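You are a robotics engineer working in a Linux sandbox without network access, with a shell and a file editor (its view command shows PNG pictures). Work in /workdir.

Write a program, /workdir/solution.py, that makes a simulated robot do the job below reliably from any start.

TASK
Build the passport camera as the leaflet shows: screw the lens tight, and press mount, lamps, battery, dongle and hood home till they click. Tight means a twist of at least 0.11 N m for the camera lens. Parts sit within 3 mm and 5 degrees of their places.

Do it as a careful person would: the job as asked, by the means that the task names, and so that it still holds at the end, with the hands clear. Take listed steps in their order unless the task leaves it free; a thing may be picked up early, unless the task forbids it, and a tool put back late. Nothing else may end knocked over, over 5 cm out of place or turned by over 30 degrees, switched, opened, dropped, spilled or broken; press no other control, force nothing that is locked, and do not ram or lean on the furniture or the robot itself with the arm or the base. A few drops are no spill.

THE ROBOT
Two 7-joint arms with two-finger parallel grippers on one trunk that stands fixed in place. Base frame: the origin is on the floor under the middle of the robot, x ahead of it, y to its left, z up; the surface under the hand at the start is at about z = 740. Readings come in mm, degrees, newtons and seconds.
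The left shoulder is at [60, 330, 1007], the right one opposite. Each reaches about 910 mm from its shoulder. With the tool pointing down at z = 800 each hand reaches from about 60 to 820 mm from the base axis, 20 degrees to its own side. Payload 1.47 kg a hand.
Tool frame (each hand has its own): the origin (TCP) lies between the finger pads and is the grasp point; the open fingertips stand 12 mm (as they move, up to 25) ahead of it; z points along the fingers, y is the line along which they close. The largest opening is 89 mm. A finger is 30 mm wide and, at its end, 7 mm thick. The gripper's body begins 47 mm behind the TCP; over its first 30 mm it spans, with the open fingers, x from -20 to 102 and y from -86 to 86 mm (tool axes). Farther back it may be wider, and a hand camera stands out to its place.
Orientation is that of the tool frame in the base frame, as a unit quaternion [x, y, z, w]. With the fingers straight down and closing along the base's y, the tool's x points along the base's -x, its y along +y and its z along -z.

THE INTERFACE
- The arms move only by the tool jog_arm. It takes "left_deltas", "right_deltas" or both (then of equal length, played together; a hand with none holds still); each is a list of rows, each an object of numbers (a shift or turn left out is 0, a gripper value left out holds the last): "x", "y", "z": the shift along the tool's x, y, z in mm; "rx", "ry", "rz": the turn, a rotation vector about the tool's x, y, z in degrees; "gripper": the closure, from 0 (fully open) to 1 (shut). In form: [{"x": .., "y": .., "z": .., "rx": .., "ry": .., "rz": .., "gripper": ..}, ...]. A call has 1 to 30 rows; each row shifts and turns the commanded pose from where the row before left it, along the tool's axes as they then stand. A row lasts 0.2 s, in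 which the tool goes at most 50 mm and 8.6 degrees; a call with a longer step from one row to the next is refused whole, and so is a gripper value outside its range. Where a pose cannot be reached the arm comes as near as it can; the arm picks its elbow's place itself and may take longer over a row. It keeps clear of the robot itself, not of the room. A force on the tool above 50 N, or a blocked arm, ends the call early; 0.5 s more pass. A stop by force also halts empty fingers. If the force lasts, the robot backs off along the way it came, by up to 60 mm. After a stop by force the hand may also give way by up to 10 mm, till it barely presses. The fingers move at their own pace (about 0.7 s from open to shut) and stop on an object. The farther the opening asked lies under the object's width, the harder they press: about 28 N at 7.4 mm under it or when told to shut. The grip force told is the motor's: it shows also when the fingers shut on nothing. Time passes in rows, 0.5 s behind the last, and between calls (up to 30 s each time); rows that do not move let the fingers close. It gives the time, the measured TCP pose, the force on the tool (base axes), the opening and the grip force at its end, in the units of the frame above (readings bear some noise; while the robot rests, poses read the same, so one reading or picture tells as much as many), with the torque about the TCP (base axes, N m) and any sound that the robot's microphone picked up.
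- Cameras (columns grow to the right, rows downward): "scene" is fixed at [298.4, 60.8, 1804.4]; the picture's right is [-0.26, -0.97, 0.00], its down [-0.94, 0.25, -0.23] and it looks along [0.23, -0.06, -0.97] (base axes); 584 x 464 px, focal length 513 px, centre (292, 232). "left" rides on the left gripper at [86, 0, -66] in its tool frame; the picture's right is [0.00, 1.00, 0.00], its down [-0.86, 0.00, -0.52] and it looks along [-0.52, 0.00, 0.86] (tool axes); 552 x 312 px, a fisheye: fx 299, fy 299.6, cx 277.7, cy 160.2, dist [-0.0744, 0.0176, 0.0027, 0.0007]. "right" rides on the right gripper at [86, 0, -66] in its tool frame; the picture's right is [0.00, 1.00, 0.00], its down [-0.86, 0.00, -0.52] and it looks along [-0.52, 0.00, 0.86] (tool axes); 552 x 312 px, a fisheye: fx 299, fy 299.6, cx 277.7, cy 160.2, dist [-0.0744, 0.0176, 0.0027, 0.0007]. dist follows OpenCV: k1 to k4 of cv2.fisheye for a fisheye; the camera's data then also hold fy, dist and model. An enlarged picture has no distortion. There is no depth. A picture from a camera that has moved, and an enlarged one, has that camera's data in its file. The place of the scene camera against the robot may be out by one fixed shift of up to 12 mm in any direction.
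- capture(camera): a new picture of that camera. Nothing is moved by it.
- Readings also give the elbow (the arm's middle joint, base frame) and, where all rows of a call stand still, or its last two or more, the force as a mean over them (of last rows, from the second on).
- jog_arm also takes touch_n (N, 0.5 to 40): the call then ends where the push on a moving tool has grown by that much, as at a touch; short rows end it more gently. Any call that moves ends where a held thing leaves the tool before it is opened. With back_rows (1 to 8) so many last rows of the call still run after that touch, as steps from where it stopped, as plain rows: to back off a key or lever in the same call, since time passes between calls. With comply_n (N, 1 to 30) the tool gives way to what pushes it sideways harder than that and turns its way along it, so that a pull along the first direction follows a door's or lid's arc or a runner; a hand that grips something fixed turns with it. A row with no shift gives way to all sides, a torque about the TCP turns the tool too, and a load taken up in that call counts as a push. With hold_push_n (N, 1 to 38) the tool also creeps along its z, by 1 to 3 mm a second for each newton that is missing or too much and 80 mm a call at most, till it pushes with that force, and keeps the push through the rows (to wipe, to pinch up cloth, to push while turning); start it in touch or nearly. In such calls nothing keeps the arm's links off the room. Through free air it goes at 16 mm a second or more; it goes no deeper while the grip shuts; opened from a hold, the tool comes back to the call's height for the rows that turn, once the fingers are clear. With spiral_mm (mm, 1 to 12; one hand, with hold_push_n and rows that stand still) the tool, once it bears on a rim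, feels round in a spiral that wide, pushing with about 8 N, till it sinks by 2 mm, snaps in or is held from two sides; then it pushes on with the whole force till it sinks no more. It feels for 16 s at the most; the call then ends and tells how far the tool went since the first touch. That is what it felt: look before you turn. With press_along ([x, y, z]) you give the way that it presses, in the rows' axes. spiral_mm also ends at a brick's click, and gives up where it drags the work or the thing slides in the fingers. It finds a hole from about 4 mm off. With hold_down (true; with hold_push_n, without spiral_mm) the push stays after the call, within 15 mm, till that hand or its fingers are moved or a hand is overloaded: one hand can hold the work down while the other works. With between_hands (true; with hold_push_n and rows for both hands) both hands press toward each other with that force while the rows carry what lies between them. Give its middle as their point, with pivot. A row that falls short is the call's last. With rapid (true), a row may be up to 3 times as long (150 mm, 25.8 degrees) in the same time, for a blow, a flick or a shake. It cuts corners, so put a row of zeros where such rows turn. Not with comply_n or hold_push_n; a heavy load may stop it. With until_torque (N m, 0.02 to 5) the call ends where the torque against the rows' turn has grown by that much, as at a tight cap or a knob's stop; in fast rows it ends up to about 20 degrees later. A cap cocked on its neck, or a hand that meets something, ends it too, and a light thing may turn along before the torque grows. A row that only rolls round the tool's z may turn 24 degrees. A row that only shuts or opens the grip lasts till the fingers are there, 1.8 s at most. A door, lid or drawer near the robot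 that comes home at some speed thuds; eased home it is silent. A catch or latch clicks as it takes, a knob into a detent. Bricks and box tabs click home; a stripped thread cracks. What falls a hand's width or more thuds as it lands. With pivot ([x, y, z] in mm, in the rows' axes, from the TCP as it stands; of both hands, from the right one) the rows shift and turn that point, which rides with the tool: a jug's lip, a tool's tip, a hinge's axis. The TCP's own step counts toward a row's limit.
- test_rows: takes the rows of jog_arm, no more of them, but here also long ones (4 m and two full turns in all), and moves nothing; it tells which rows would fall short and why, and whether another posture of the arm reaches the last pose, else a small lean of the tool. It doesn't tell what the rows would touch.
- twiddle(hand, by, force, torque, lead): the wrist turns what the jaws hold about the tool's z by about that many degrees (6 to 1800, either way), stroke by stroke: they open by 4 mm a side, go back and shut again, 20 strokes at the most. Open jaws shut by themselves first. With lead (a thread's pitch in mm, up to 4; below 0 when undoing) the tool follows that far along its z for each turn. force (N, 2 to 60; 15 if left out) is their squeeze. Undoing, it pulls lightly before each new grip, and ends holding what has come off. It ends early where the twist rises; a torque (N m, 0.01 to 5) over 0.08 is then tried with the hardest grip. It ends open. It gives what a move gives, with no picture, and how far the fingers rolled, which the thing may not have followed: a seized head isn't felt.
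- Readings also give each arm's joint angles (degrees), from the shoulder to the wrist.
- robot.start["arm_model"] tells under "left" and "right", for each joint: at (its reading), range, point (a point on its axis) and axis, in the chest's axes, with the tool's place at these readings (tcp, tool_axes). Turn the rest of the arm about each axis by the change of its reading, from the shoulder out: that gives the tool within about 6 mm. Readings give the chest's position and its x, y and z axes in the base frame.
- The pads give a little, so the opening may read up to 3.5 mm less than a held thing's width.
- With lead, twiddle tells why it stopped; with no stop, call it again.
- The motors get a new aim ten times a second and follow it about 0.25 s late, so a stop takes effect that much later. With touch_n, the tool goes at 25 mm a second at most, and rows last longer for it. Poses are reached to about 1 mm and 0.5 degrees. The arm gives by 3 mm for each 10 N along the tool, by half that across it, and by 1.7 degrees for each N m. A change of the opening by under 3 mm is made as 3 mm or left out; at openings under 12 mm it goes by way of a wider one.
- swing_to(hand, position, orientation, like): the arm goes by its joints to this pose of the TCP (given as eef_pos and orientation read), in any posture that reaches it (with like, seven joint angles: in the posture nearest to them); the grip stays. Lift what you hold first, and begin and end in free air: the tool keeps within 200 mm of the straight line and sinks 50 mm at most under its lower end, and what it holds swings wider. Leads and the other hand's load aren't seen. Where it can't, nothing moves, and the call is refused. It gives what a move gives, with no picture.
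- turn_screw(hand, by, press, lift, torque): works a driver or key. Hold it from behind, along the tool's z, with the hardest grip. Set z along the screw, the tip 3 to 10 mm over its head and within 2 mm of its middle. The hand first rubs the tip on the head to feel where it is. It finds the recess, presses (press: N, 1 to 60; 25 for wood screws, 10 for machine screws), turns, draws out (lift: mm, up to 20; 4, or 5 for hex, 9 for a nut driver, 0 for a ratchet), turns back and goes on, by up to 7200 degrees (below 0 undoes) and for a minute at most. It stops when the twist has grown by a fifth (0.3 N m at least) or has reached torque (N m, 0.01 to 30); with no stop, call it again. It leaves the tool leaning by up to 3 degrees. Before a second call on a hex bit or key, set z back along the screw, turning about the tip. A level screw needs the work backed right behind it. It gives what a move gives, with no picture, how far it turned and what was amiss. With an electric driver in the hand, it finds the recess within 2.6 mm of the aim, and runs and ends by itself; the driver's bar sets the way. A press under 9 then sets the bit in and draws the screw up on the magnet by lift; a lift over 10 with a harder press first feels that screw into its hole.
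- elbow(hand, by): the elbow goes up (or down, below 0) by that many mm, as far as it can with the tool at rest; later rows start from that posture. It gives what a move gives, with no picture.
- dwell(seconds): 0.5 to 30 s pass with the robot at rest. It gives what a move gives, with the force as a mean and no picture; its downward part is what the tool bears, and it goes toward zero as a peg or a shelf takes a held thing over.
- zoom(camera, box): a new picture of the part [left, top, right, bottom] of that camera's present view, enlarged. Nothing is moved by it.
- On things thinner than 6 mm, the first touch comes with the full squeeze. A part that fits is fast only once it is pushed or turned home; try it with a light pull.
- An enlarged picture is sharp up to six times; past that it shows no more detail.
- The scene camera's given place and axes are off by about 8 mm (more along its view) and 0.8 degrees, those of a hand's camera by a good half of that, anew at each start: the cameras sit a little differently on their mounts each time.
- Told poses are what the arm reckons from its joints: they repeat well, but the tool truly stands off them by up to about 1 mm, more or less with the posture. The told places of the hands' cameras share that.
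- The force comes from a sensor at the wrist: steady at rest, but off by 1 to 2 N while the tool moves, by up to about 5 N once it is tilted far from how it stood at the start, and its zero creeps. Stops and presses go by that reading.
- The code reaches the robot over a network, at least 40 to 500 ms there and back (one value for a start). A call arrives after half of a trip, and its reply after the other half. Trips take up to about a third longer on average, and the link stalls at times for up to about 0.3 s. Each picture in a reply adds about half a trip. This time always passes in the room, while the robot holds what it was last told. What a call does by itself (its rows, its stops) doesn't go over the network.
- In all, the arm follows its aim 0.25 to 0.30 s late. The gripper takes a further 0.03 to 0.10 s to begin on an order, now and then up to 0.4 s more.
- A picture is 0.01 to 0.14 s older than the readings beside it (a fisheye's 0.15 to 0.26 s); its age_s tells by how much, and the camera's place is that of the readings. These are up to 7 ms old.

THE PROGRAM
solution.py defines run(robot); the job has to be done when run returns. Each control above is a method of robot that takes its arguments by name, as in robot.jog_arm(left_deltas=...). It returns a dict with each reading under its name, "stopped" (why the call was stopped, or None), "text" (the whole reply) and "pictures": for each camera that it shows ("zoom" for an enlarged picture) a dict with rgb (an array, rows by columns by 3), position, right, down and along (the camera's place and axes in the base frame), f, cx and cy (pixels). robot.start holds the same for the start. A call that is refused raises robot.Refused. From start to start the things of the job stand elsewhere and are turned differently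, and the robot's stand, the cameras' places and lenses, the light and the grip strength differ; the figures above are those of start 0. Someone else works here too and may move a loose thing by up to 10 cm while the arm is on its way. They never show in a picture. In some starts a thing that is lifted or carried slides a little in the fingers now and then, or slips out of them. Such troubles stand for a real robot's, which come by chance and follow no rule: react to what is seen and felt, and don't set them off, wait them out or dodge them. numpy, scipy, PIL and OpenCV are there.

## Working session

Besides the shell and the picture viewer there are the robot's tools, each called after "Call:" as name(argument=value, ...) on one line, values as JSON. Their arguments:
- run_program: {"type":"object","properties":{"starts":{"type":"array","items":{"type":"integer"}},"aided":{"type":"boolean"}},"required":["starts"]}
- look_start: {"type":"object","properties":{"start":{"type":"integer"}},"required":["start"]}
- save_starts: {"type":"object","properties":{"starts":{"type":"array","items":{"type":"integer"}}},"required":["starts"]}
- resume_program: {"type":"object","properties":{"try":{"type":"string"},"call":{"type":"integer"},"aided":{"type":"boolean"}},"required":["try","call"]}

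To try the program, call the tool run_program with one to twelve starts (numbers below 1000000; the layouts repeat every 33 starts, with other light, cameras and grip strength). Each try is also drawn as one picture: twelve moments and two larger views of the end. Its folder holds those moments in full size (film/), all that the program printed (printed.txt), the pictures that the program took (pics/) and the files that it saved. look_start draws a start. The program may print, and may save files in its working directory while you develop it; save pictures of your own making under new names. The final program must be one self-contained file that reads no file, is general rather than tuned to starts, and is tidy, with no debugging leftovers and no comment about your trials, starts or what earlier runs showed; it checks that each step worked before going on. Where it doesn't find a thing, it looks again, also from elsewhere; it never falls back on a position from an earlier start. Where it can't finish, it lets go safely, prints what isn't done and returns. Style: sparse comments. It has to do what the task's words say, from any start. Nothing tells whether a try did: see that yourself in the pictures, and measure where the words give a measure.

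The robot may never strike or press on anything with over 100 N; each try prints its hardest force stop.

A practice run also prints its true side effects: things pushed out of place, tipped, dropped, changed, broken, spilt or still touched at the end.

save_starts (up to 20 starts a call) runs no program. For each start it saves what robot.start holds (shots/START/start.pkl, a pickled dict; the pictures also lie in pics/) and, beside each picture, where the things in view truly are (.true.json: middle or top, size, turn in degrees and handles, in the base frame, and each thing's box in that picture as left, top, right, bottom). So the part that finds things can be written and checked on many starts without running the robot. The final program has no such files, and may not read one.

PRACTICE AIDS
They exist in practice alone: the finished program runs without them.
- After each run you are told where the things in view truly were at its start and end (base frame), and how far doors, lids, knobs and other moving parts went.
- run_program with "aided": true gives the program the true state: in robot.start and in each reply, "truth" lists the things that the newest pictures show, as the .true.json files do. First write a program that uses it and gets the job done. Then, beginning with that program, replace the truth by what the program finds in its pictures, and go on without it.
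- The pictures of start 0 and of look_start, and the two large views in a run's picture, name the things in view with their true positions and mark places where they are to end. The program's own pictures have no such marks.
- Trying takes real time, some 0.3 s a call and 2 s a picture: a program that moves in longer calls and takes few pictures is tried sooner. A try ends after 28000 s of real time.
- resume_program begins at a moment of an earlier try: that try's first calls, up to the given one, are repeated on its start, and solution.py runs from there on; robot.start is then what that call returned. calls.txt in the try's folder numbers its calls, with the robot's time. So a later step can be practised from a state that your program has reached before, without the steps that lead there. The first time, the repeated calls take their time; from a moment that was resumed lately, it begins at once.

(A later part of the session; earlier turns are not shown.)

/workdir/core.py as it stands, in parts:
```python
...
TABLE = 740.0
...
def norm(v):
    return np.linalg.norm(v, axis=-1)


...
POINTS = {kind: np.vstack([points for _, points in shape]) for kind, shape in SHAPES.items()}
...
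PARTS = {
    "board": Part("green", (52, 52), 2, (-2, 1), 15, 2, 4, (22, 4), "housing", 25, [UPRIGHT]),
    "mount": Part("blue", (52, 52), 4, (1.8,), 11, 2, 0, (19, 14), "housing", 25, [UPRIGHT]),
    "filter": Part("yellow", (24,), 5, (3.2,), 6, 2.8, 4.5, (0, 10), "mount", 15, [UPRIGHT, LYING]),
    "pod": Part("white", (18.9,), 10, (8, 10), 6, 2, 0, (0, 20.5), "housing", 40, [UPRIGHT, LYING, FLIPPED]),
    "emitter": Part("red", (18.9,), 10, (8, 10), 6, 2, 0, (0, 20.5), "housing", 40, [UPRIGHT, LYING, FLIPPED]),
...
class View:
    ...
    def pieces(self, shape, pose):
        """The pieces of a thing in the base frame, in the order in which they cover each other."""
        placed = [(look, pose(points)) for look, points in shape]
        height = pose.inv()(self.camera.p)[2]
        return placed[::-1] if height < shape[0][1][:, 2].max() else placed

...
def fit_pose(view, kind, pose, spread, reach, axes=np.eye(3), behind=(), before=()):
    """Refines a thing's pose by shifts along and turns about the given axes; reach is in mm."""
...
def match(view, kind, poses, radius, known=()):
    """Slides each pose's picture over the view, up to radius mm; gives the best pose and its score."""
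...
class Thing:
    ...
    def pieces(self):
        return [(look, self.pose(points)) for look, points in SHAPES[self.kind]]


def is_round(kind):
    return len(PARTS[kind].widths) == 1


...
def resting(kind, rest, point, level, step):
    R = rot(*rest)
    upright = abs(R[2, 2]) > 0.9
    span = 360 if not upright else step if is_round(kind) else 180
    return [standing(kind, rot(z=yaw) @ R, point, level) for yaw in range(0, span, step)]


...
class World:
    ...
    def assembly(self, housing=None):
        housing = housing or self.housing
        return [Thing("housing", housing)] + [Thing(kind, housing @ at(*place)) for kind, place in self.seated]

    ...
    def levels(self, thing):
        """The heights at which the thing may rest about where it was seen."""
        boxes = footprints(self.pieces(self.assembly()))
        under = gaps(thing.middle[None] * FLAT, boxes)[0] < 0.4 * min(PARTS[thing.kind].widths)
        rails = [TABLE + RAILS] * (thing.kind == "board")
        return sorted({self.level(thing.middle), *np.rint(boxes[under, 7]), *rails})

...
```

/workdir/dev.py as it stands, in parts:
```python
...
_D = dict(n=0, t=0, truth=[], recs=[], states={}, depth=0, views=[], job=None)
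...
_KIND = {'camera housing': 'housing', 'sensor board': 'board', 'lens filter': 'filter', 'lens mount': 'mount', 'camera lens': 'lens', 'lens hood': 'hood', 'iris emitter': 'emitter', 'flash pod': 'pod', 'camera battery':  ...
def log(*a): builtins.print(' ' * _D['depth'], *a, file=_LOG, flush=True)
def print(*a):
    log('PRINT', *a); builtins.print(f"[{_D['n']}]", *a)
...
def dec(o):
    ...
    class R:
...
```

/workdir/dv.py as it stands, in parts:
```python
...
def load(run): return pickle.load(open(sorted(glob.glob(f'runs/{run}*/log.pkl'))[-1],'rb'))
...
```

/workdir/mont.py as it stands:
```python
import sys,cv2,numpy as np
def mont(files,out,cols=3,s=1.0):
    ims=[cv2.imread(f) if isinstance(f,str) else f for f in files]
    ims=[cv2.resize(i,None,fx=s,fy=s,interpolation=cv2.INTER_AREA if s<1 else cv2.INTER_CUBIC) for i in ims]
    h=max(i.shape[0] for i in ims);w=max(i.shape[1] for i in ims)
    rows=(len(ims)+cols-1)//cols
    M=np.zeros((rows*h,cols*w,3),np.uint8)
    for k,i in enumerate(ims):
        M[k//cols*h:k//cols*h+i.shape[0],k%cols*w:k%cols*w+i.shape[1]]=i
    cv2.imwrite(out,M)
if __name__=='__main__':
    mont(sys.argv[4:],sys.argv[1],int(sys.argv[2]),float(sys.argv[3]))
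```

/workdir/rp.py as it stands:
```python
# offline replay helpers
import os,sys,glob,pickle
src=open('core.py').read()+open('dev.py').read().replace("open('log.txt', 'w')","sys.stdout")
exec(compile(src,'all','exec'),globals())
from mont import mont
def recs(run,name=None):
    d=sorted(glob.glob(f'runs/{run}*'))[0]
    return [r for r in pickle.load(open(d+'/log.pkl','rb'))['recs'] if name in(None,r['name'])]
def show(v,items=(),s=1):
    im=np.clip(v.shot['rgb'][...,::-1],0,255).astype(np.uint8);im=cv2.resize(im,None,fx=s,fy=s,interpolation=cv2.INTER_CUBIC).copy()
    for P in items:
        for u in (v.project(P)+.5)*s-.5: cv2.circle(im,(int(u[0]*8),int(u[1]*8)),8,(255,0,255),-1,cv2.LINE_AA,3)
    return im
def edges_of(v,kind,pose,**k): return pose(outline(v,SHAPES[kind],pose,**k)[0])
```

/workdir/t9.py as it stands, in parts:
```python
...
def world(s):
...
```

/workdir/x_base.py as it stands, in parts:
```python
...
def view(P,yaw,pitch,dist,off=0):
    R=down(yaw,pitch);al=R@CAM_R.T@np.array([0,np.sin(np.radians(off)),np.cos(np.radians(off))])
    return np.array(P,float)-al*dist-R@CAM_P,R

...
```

```bash
cd /workdir && for d in runs/019* runs/020*; do echo "## ${d:5}"; awk '/screw\(/,/DONE lens/' $d/log.txt | grep "twiddle\|g0 \|pop" | sed 's/  */ /g; s/by=600 force=3 torque=0.18 lead=1.00//; s/J\[[^]]*\]//; s/fingers rolled/roll/; s/the twist at the wrist rose to the torque asked for/TORQUE/;s/jog_arm 1r//' | cut -c1-140 | head -7; done 2>/dev/null | head -90
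```

```text
## 019_start10
 #477 915s L  g0 => <502.4,72.0,810.5 y-75 p-0> w41.7 F[0.2, 0.2, 0.0] 
 #480 921s L  g0 => <502.1,72.3,810.3 y14 p0> w41.7 F[0.3, -0.1, -0.2] 
 #483 954s L twiddle  => <502.4,72.0,808.1 y134 p-0> w62.0 F[0.0, -0.1, -0.1]  roll: 600.0 | strokes: 4
 #487 1002s L twiddle  => <502.2,72.0,809.8 y-54 p-0> w62.8 F[0.0, -0.1, -0.3]  roll: 472.0 | strokes: 5 | stopped: TORQUE
 #490 1018s L twiddle  => <502.2,72.0,809.9 y11 p-0> w62.8 F[-0.1, 0.1, 0.0]  roll: 1.0 | strokes: 2 | stopped: TORQUE
## 019_start11
 #440 830s L  g0 => <668.5,123.8,809.3 y-64 p-0> w42.0 F[-0.3, -0.4, 0.4] 
 #443 837s L  g0 => <667.9,123.5,809.5 y26 p0> w41.6 F[-0.2, -0.2, 0.2] 
 #446 879s L twiddle  => <668.1,123.9,809.0 y-34 p0> w63.2 F[-0.1, 0.2, 0.5]  roll: 600.0 | strokes: 5
 #449 921s L twiddle  => <668.7,123.6,809.4 y-40 p-0> w62.8 F[-0.1, -0.1, 0.2]  roll: 453.0 | strokes: 5 | stopped: TORQUE
 #452 938s L twiddle  => <667.9,123.9,810.0 y20 p-0> w62.8 F[-0.2, -0.4, 0.6]  roll: 2.0 | strokes: 2 | stopped: TORQUE
## 019_start4
 #360 705s L  g0 => <501.1,142.2,809.3 y-68 p-0> w41.6 F[-0.1, -0.5, 0.7] 
 #363 712s L  g0 => <500.9,142.4,809.3 y22 p0> w41.6 F[0.2, -0.7, 0.3] 
 #366 722s L twiddle  => <501.2,142.5,808.9 y142 p-0> w41.6 F[-0.1, -1.1, 0.9]  heard: pop | roll: 240.0 | strokes: 2 | stopped: it has come
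 #370 764s L twiddle  => <501.0,142.6,810.6 y142 p0> w62.0 F[0.1, -0.8, 0.2]  roll: 600.0 | strokes: 4
 #374 792s L twiddle  => <500.6,142.1,810.1 y-157 p0> w62.0 F[0.3, -0.9, 0.3]  roll: 189.0 | strokes: 3 | stopped: TORQUE
 #378 814s L twiddle  => <500.4,142.5,810.8 y18 p-0> w62.0 F[0.3, -0.7, 0.2]  roll: 1.0 | strokes: 2 | stopped: TORQUE
## 019_start8
 #380 686s L  g0 => <461.8,21.1,809.6 y-82 p0> w42.0 F[0.2, 0.0, 0.4] 
 #383 693s L  g0 => <461.9,20.7,809.4 y8 p0> w42.0 F[0.3, -0.2, 0.1] 
 #386 726s L twiddle  => <462.2,20.3,809.2 y127 p0> w63.3 F[0.4, 0.1, 0.3]  roll: 600.0 | strokes: 4
 #390 771s L twiddle  => <461.6,20.9,811.4 y-51 p1> w42.0 F[0.3, -0.2, 0.4]  roll: 471.0 | strokes: 5 | stopped: it has come off its thread 
 #393 787s L twiddle  => <461.7,20.6,809.4 y1 p-0> w61.6 F[0.2, -0.3, 0.2]  roll: 1.0 | strokes: 2 | stopped: TORQUE
## 020_start12
 #333 611s R  g0 => <691.3,-47.4,810.1 y-21 p0> w41.6 F[-0.5, 0.4, -0.2] 
 #336 618s R  g0 => <691.5,-47.3,810.1 y69 p0> w41.6 F[-0.2, 0.0, -0.1] 
 #339 660s R twiddle  => <691.6,-47.5,808.6 y9 p-0> w61.6 F[-0.5, 0.2, -0.3]  roll: 600.0 | strokes: 5
 #342 682s R twiddle  => <691.4,-47.4,809.8 y-141 p-0> w41.9 F[0.4, 0.1, -0.2]  heard: pop | roll: 390.0 | strokes: 3 | stopped: it has come
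 #379 738s R  g0 => <690.2,-46.9,810.0 y-21 p-0> w41.6 F[-2.8, 0.3, 0.6] 
 #382 744s R  g0 => <691.1,-47.8,810.1 y69 p0> w41.6 F[2.7, 0.1, -0.2] 
 #385 761s R twiddle  => <691.6,-47.7,809.6 y-27 p-0> w61.9 F[0.0, 0.0, -0.3]  roll: 83.0 | strokes: 3 | stopped: TORQUE
## 020_start13
## 020_start14
 #405 825s L  g0 => <566.9,74.2,809.6 y-72 p0> w41.1 F[-0.3, 0.5, -0.2] 
 #408 831s L  g0 => <567.1,74.3,810.0 y18 p0> w41.1 F[-0.3, 0.5, -0.1] 
 #411 874s L twiddle  => <566.8,74.8,809.1 y-42 p0> w61.5 F[-0.3, 0.5, -0.2]  roll: 600.0 | strokes: 5
 #414 896s L twiddle  => <566.6,74.4,809.5 y-109 p-1> w41.7 F[-0.5, 0.1, 0.1]  heard: pop | roll: 308.0 | strokes: 3 | stopped: it has come 
 #417 919s L twiddle  => <566.6,74.0,809.1 y-98 p0> w62.4 F[-0.3, 0.4, -0.2]  roll: 157.0 | strokes: 3 | stopped: TORQUE
 #420 938s L twiddle  => <566.9,74.2,811.4 y11 p-0> w62.1 F[-0.1, 0.2, -0.2]  roll: 1.0 | strokes: 2 | stopped: TORQUE
## 020_start15
 #366 690s L  g0 => <605.8,77.2,809.8 y-70 p-0> w41.6 F[0.1, 0.1, 0.5] 
 #369 697s L  g0 => <605.5,77.8,810.1 y20 p0> w41.6 F[-1.2, 2.5, 1.9] 
 #372 739s L twiddle  => <605.1,78.0,808.3 y-40 p-1> w62.8 F[0.0, 0.2, 0.3]  roll: 600.0 | strokes: 5
 #375 750s L twiddle  => <605.5,77.7,809.9 y-89 p0> w41.9 F[0.2, -0.2, 0.3]  heard: pop | roll: 109.0 | strokes: 2 | stopped: it has come of
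 #378 782s L twiddle  => <605.8,78.2,809.3 y-114 p0> w62.5 F[-0.2, 0.3, 0.3]  roll: 360.0 | strokes: 4 | stopped: TORQUE
 #381 801s L twiddle  => <606.3,78.0,809.7 y16 p-0> w61.6 F[0.1, 0.2, 0.3]  roll: 1.0 | strokes: 2 | stopped: TORQUE
## 020_start16
 #387 687s L  g0 => <633.8,-60.4,809.5 y-79 p-0> w41.7 F[-0.7, 0.6, 0.3] heard: pop | 
 #390 693s L  g0 => <633.7,-60.5,809.8 y11 p-0> w41.7 F[-1.1, -1.8, 0.4] 
 #393 735s L twiddle  => <633.9,-60.4,808.7 y-50 p-1> w62.7 F[-0.7, 0.7, 0.4]  roll: 600.0 | strokes: 5
 #396 777s L twiddle  => <633.9,-60.8,809.9 y-53 p-0> w62.4 F[-0.7, 0.9, 0.4]  roll: 468.0 | strokes: 5 | stopped: TORQUE
 #399 792s L twiddle  => <634.5,-60.4,810.1 y7 p-0> w63.3 F[-0.7, 0.9, 0.4]  roll: 1.0 | strokes: 2 | stopped: TORQUE
## 020_start17
 #433 813s L  g0 => <598.1,104.5,809.7 y-68 p0> w41.2 F[-0.5, -0.2, 0.2] 
 #436 820s L  g0 => <598.1,104.9,809.6 y22 p-0> w41.2 F[-0.5, -0.2, -0.1] 
 #439 862s L twiddle  => <598.1,104.5,808.1 y-38 p-0> w61.6 F[0.0, -0.2, 0.2]  roll: 600.0 | strokes: 5
 #442 904s L twiddle  => <598.0,104.9,808.5 y-41 p-0> w62.5 F[-0.3, -0.3, 0.9]  roll: 462.0 | strokes: 5 | stopped: TORQUE
 #445 920s L twiddle  => <597.6,104.5,810.4 y18 p0> w61.9 F[-0.5, -0.2, 0.4]  roll: 1.0 | strokes: 2 | stopped: TORQUE
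## 020_start18
 #339 732s L  g0 => <699.5,123.5,809.8 y-63 p-0> w42.1 F[-0.2, 0.2, 0.8] 
 #342 739s L  g0 => <699.4,123.7,809.8 y27 p-0> w42.1 F[0.0, 0.4, 0.6] 
 #345 782s L twiddle  => <699.6,123.8,808.2 y-33 p0> w63.2 F[-0.1, 0.1, 0.3]  roll: 600.0 | strokes: 5
 #348 824s L twiddle  => <699.5,123.4,808.8 y-35 p0> w62.9 F[-0.1, 0.2, 0.5]  roll: 478.0 | strokes: 5 | stopped: TORQUE
 #351 840s L twiddle  => <699.8,123.8,809.7 y24 p-0> w63.2 F[0.0, 0.0, 0.5]  roll: 1.0 | strokes: 2 | stopped: TORQUE
## 020_start19
 #426 875s L  g0 => <652.6,119.0,809.4 y-64 p-0> w41.4 F[0.4, -0.1, 0.6] 
 #429 882s L  g0 => <652.9,119.5,809.5 y25 p0> w41.4 F[0.2, 0.2, 0.6] 
 #432 892s L twiddle  => <652.0,119.7,808.9 y165 p-0> w41.4 F[-0.2, -0.4, 0.7]  heard: pop | roll: 220.0 | strokes: 2 | stopped: it has come
 #436 942s L twiddle  => <652.2,119.3,808.2 y-35 p0> w62.2 F[0.2, -0.1, 0.7]  roll: 600.0 | strokes: 5
 #439 972s L twiddle  => <652.3,119.2,809.2 y2 p0> w62.5 F[0.4, 0.1, 1.0]  roll: 247.0 | strokes: 4 | stopped: TORQUE
 #442 987s L twiddle  => <652.1,119.2,809.6 y23 p0> w62.2 F[0.6, 0.0, 0.6]  roll: 1.0 | strokes: 2 | stopped: TORQUE
```

```bash
cd /workdir && cat > t19.py <<'E'
exec(open('rp.py').read())
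import collections
_D['live']=False
out=collections.defaultdict(list)
for d in sorted(glob.glob('runs/01[89]*')+glob.glob('runs/020*')):
    if not os.path.exists(d+'/log.pkl'): continue
    for r in pickle.load(open(d+'/log.pkl','rb'))['recs']:
        if r['name']!='examine': continue
        job=dec(r['job']);thing=dec(r['args'][1]);view=dec(r['views'][0]);world=job.world;kind=thing.kind
        behind = world.pieces(world.assembly()) if world.level(thing.middle) > TABLE else []
        o=[]
        for rest in PARTS[kind].rests:
            for level in world.levels(thing):
                pose, score = match(view, kind, resting(kind, rest, thing.middle, level, 8), 22)
                turning = 0 if is_round(kind) and abs(pose.R[2, 2]) > 0.9 else 4
                pose, share = fit_pose(view, kind, pose, [2, 2, 0.3, 0, 0, turning], 2.5, behind=behind, before=view.front)
                o.append((share + min(score, 0.5),share,score,pose,rest))
            if max(x[0] for x in o)>1.05: break
        m,share,score,pose,rest=max(o,key=lambda x:x[0])
        c=[t for t in r['truth_after'] if _KIND.get(t['name'])==kind]
        t=min(c,key=lambda t:norm(t['centre']-pose.p)) if c else None
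        e=norm((t['centre']-pose(POINTS[kind].mean(0)))[:2]) if t else -1
        out[kind].append((m,share,score))
        if m<1.1 or (t and t['tilt'] not in (0,90)) or rest!=PARTS[kind].rests[0]: builtins.print(d[5:],r['n'],kind,rest,f"m{m:.2f} share{share:.2f} score{score:.2f} err{e:.0f}",t and t['tilt'])
for k,v in out.items():
    v=np.array(v);builtins.print(k,len(v),*[' '.join(f"{x:.2f}" for x in np.percentile(v[:,i],[0,10,50]))+' |' for i in range(3)])
E
time python t19.py
```

```text
018_start4 36 board (0, 0) m1.08 share0.58 score0.74 err1 0
018_start5 100 emitter (0, 0) m1.10 share0.60 score0.90 err1 0
018_start6 203 pod (90, 0) m-0.21 share0.00 score-0.21 err38 0
018_start6 257 pod (0, 0) m1.06 share0.98 score0.08 err1 0
018_start8 36 board (0, 0) m1.10 share0.70 score0.40 err2 0
019_start10 79 mount (0, 0) m0.85 share0.35 score0.79 err1 10
019_start10 81 mount (0, 0) m0.79 share0.29 score0.67 err3 10
019_start10 102 mount (0, 0) m0.80 share0.30 score0.70 err1 10
019_start10 122 mount (0, 0) m0.86 share0.36 score0.68 err1 10
019_start10 124 mount (0, 0) m0.85 share0.35 score0.78 err1 10
019_start10 126 mount (0, 0) m0.73 share0.23 score0.61 err5 10
019_start10 148 mount (0, 0) m0.76 share0.26 score0.68 err3 10
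019_start10 150 mount (0, 0) m0.82 share0.32 score0.66 err1 10
019_start4 34 board (0, 0) m1.10 share0.60 score0.74 err1 0
020_start12 498 hood (90, 0) m-0.75 share0.00 score-0.75 err146 0
020_start12 517 hood (90, 0) m0.57 share0.51 score0.05 err17 0
020_start12 535 hood (90, 0) m0.10 share0.09 score0.00 err45 0
020_start12 606 hood (90, 0) m-0.77 share0.00 score-0.77 err143 0
020_start15 35 board (0, 0) m1.05 share0.67 score0.38 err1 0
020_start16 150 pod (90, 0) m-0.17 share0.00 score-0.17 err76 0
020_start16 457 hood (90, 0) m0.07 share0.09 score-0.02 err73 0
020_start16 476 hood (90, 0) m0.64 share0.19 score0.45 err15 0
020_start16 496 hood (90, 0) m0.08 share0.03 score0.05 err47 0
020_start16 515 hood (90, 0) m0.69 share0.20 score0.49 err41 0
020_start16 534 hood (90, 0) m0.03 share0.03 score-0.00 err73 0
020_start16 553 hood (180, 0) m0.46 share0.36 score0.09 err3 0
020_start17 34 board (0, 0) m0.97 share0.51 score0.45 err1 0
020_start17 60 mount (0, 0) m0.86 share0.39 score0.47 err0 0
020_start17 385 lens (0, 0) m0.96 share0.46 score0.67 err1 0
020_start17 396 lens (0, 0) m0.92 share0.42 score0.63 err1 0
020_start17 455 hood (0, 0) m1.06 share0.56 score0.79 err1 0
020_start19 34 board (0, 0) m0.88 share0.38 score0.58 err0 0
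board 21 0.88 1.05 1.17 | 0.38 0.58 0.70 | 0.38 0.40 0.69 |
mount 33 0.73 0.80 1.32 | 0.23 0.30 0.82 | 0.47 0.53 0.63 |
filter 22 1.17 1.34 1.42 | 0.67 0.84 0.92 | 0.74 0.77 0.80 |
emitter 54 1.10 1.20 1.41 | 0.60 0.70 0.91 | 0.88 0.89 0.92 |
pod 155 -0.21 1.26 1.50 | 0.00 0.84 1.00 | -0.21 0.73 0.91 |
battery 32 1.11 1.23 1.49 | 0.61 0.73 0.99 | 0.58 0.67 0.76 |
dongle 22 1.19 1.29 1.50 | 0.69 0.79 1.00 | 0.67 0.72 0.85 |
lens 15 0.92 1.05 1.32 | 0.42 0.55 0.82 | 0.63 0.64 0.67 |
hood 29 -0.77 0.06 1.34 | 0.00 0.03 0.84 | -0.77 -0.00 0.70 |
real	0m31.935s
user	0m31.154s
sys	0m0.819s
```

```bash
cd /workdir && cat > t20.py <<'E'
exec(open('rp.py').read())
ims=[]
for run,ns in (('020_start17',(60,385)),('020_start19',(34,)),('019_start10',(79,81)),('020_start16',(553,))):
    for r in recs(run,'examine'):
        if r['n'] not in ns: continue
        job=dec(r['after']);th=dec(r['args'][1]);v=dec(r['views'][0])
        t=min([t for t in job.world.loose if t.kind==th.kind],key=lambda t:norm(t.middle-th.middle))
        ims.append(cv2.resize(show(v,[edges_of(v,t.kind,t.pose,before=v.front)]),(480,480)))
mont(ims,'v/d.png',3)
E
python t20.py
```

```text
(no output)
```

View /workdir/v/d.png

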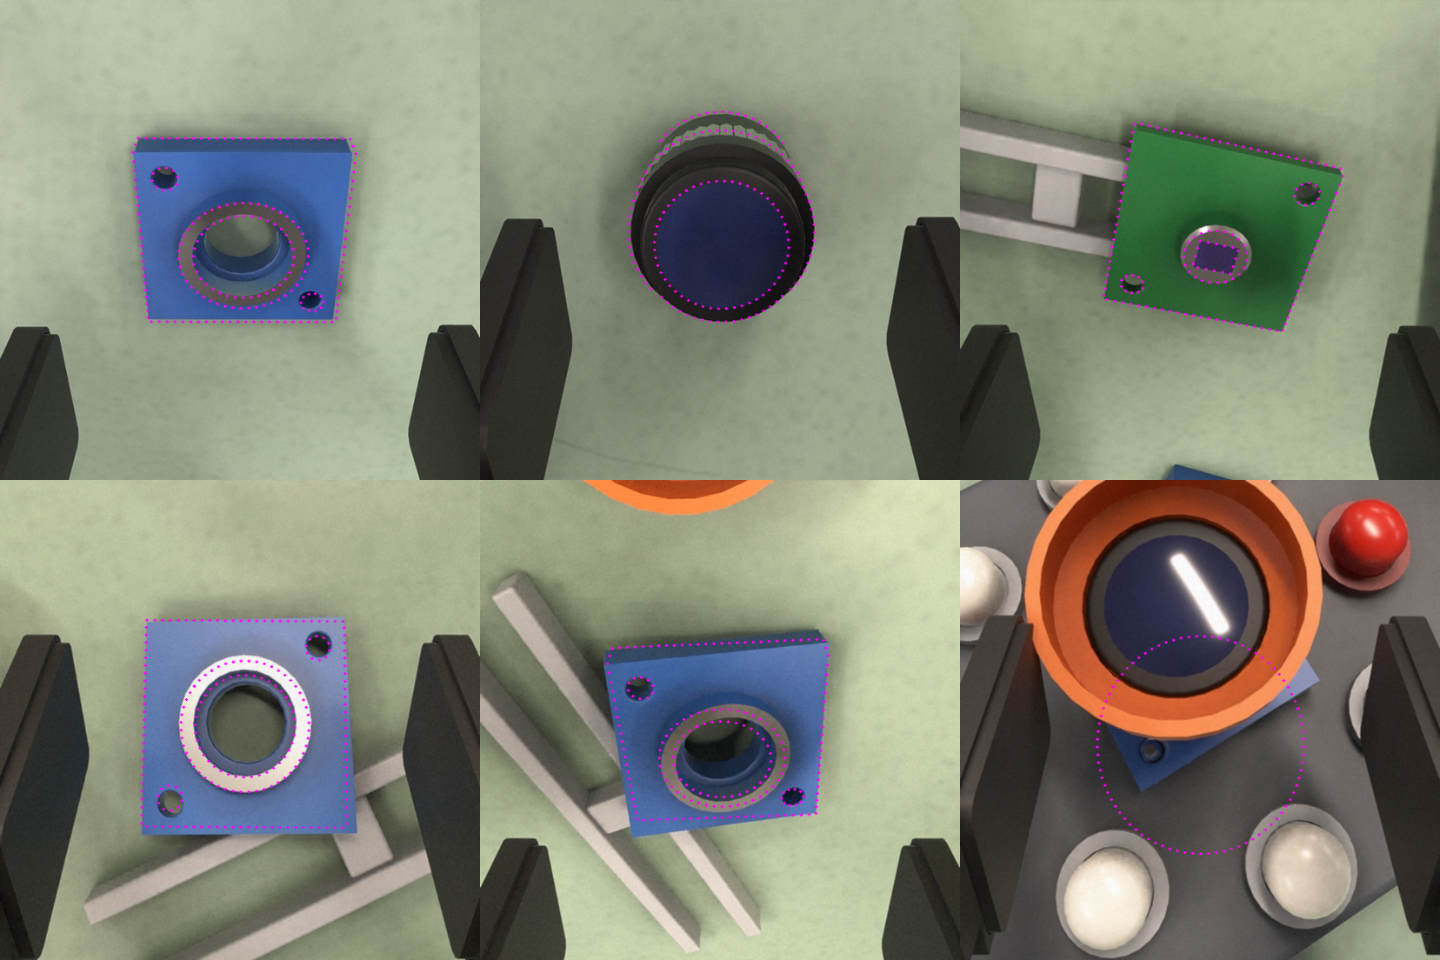

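```bash
cd /workdir && cat > t21.py <<'E'
exec(open('rp.py').read())
import collections
_D['live']=False
out=collections.defaultdict(list)
for d in sorted(glob.glob('runs/01[89]*')+glob.glob('runs/020*')):
    if not os.path.exists(d+'/log.pkl'): continue
    for r in pickle.load(open(d+'/log.pkl','rb'))['recs']:
        if r['name']!='examine': continue
        job=dec(r['after']);th=dec(r['args'][1]);view=dec(r['views'][0]);world=job.world;kind=th.kind
        t=min([t for t in world.loose if t.kind==th.kind],key=lambda t:norm(t.middle-th.middle))
        if norm(t.middle-th.middle)==0: continue
        flat,s0=fit_pose(view,kind,t.pose,[2,2,2,0,0,2],2,before=view.front)
        pose,s1=fit_pose(view,kind,t.pose,[3,3,4,12,12,4],5,before=view.front)
        pose,s1=fit_pose(view,kind,pose,[2,2,3,8,8,3],2,before=view.front)
        tilt=np.degrees(np.arccos(np.clip(pose.R[2]@t.pose.R[2],-1,1)))
        c=[x for x in r['truth_after'] if _KIND.get(x['name'])==kind]
        tr=min(c,key=lambda x:norm(x['centre']-pose.p)) if c else None
        out[kind].append((s0,s1-s0,tilt,flat.p[2]-t.pose.p[2]))
        if s1-s0>0.13 or (tr and tr['tilt'] not in (0,90)): builtins.print(d[5:],r['n'],kind,f"flat{s0:.2f} free{s1:.2f} tilt{tilt:.1f} bottom{Thing(kind,pose).bottom:.1f} true",tr and tr['tilt'])
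for k,v in out.items():
    v=np.array(v);builtins.print(k,len(v),*[' '.join(f"{x:.2f}" for x in np.percentile(v[:,i],[0,10,50,90,100]))+' |' for i in range(4)])
E
time python t21.py
```

```text
018_start4 98 filter flat0.78 free0.94 tilt1.2 bottom737.5 true 0
018_start5 249 emitter flat0.74 free0.98 tilt1.0 bottom737.0 true 0
018_start5 391 hood flat0.72 free0.85 tilt0.7 bottom741.8 true 0
018_start7 347 battery flat0.85 free1.00 tilt0.8 bottom738.7 true 0
019_start10 79 mount flat0.37 free0.75 tilt9.8 bottom739.3 true 10
019_start10 81 mount flat0.28 free0.90 tilt10.1 bottom738.8 true 10
019_start10 102 mount flat0.35 free0.75 tilt9.8 bottom740.8 true 10
019_start10 122 mount flat0.40 free0.73 tilt9.8 bottom739.8 true 10
019_start10 124 mount flat0.34 free0.76 tilt10.1 bottom740.2 true 10
019_start10 126 mount flat0.23 free0.85 tilt10.2 bottom739.6 true 10
019_start10 148 mount flat0.28 free0.73 tilt9.8 bottom739.8 true 10
019_start10 150 mount flat0.33 free0.76 tilt9.9 bottom740.2 true 10
board 21 0.68 0.69 0.80 0.90 0.95 | -0.03 -0.01 0.00 0.01 0.01 | 0.07 0.14 0.25 0.50 0.84 | -1.49 -1.17 -0.19 -0.04 0.02 |
mount 33 0.23 0.33 0.93 1.00 1.00 | -0.01 -0.00 0.00 0.43 0.63 | 0.04 0.10 0.29 9.88 10.21 | -2.02 -0.63 -0.07 0.44 0.80 |
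filter 22 0.78 0.91 0.95 0.96 0.96 | -0.01 0.00 0.00 0.02 0.17 | 0.56 0.63 0.92 1.21 1.24 | -1.27 -1.13 -0.45 -0.14 0.47 |
emitter 54 0.74 0.96 1.00 1.00 1.00 | -0.09 -0.04 0.00 0.02 0.23 | 0.14 0.38 0.88 1.72 3.31 | -1.71 -1.34 -0.94 -0.38 0.04 |
pod 153 0.89 1.00 1.00 1.00 1.00 | -0.02 0.00 0.00 0.00 0.02 | 0.10 0.38 0.85 1.50 3.26 | -0.31 0.02 0.61 1.48 2.20 |
battery 32 0.85 0.90 0.99 1.00 1.00 | -0.01 0.00 0.00 0.08 0.15 | 0.25 0.42 0.63 0.88 0.97 | -2.27 -1.50 -0.62 -0.25 0.13 |
dongle 22 0.86 0.92 1.00 1.00 1.00 | -0.04 -0.03 0.00 0.04 0.11 | 0.10 0.41 0.88 1.41 2.71 | -0.78 -0.41 0.10 0.97 1.30 |
lens 15 0.80 0.82 0.83 0.84 0.87 | -0.01 -0.01 0.01 0.01 0.01 | 0.03 0.09 0.17 0.27 0.29 | -2.10 -1.63 -0.50 0.07 0.11 |
hood 21 0.14 0.65 0.92 1.00 1.00 | -0.65 -0.38 0.00 0.08 0.14 | 0.16 0.30 0.85 5.22 6.64 | -1.59 -0.39 -0.06 0.33 0.46 |
real	0m10.282s
user	0m10.122s
sys	0m0.344s
```

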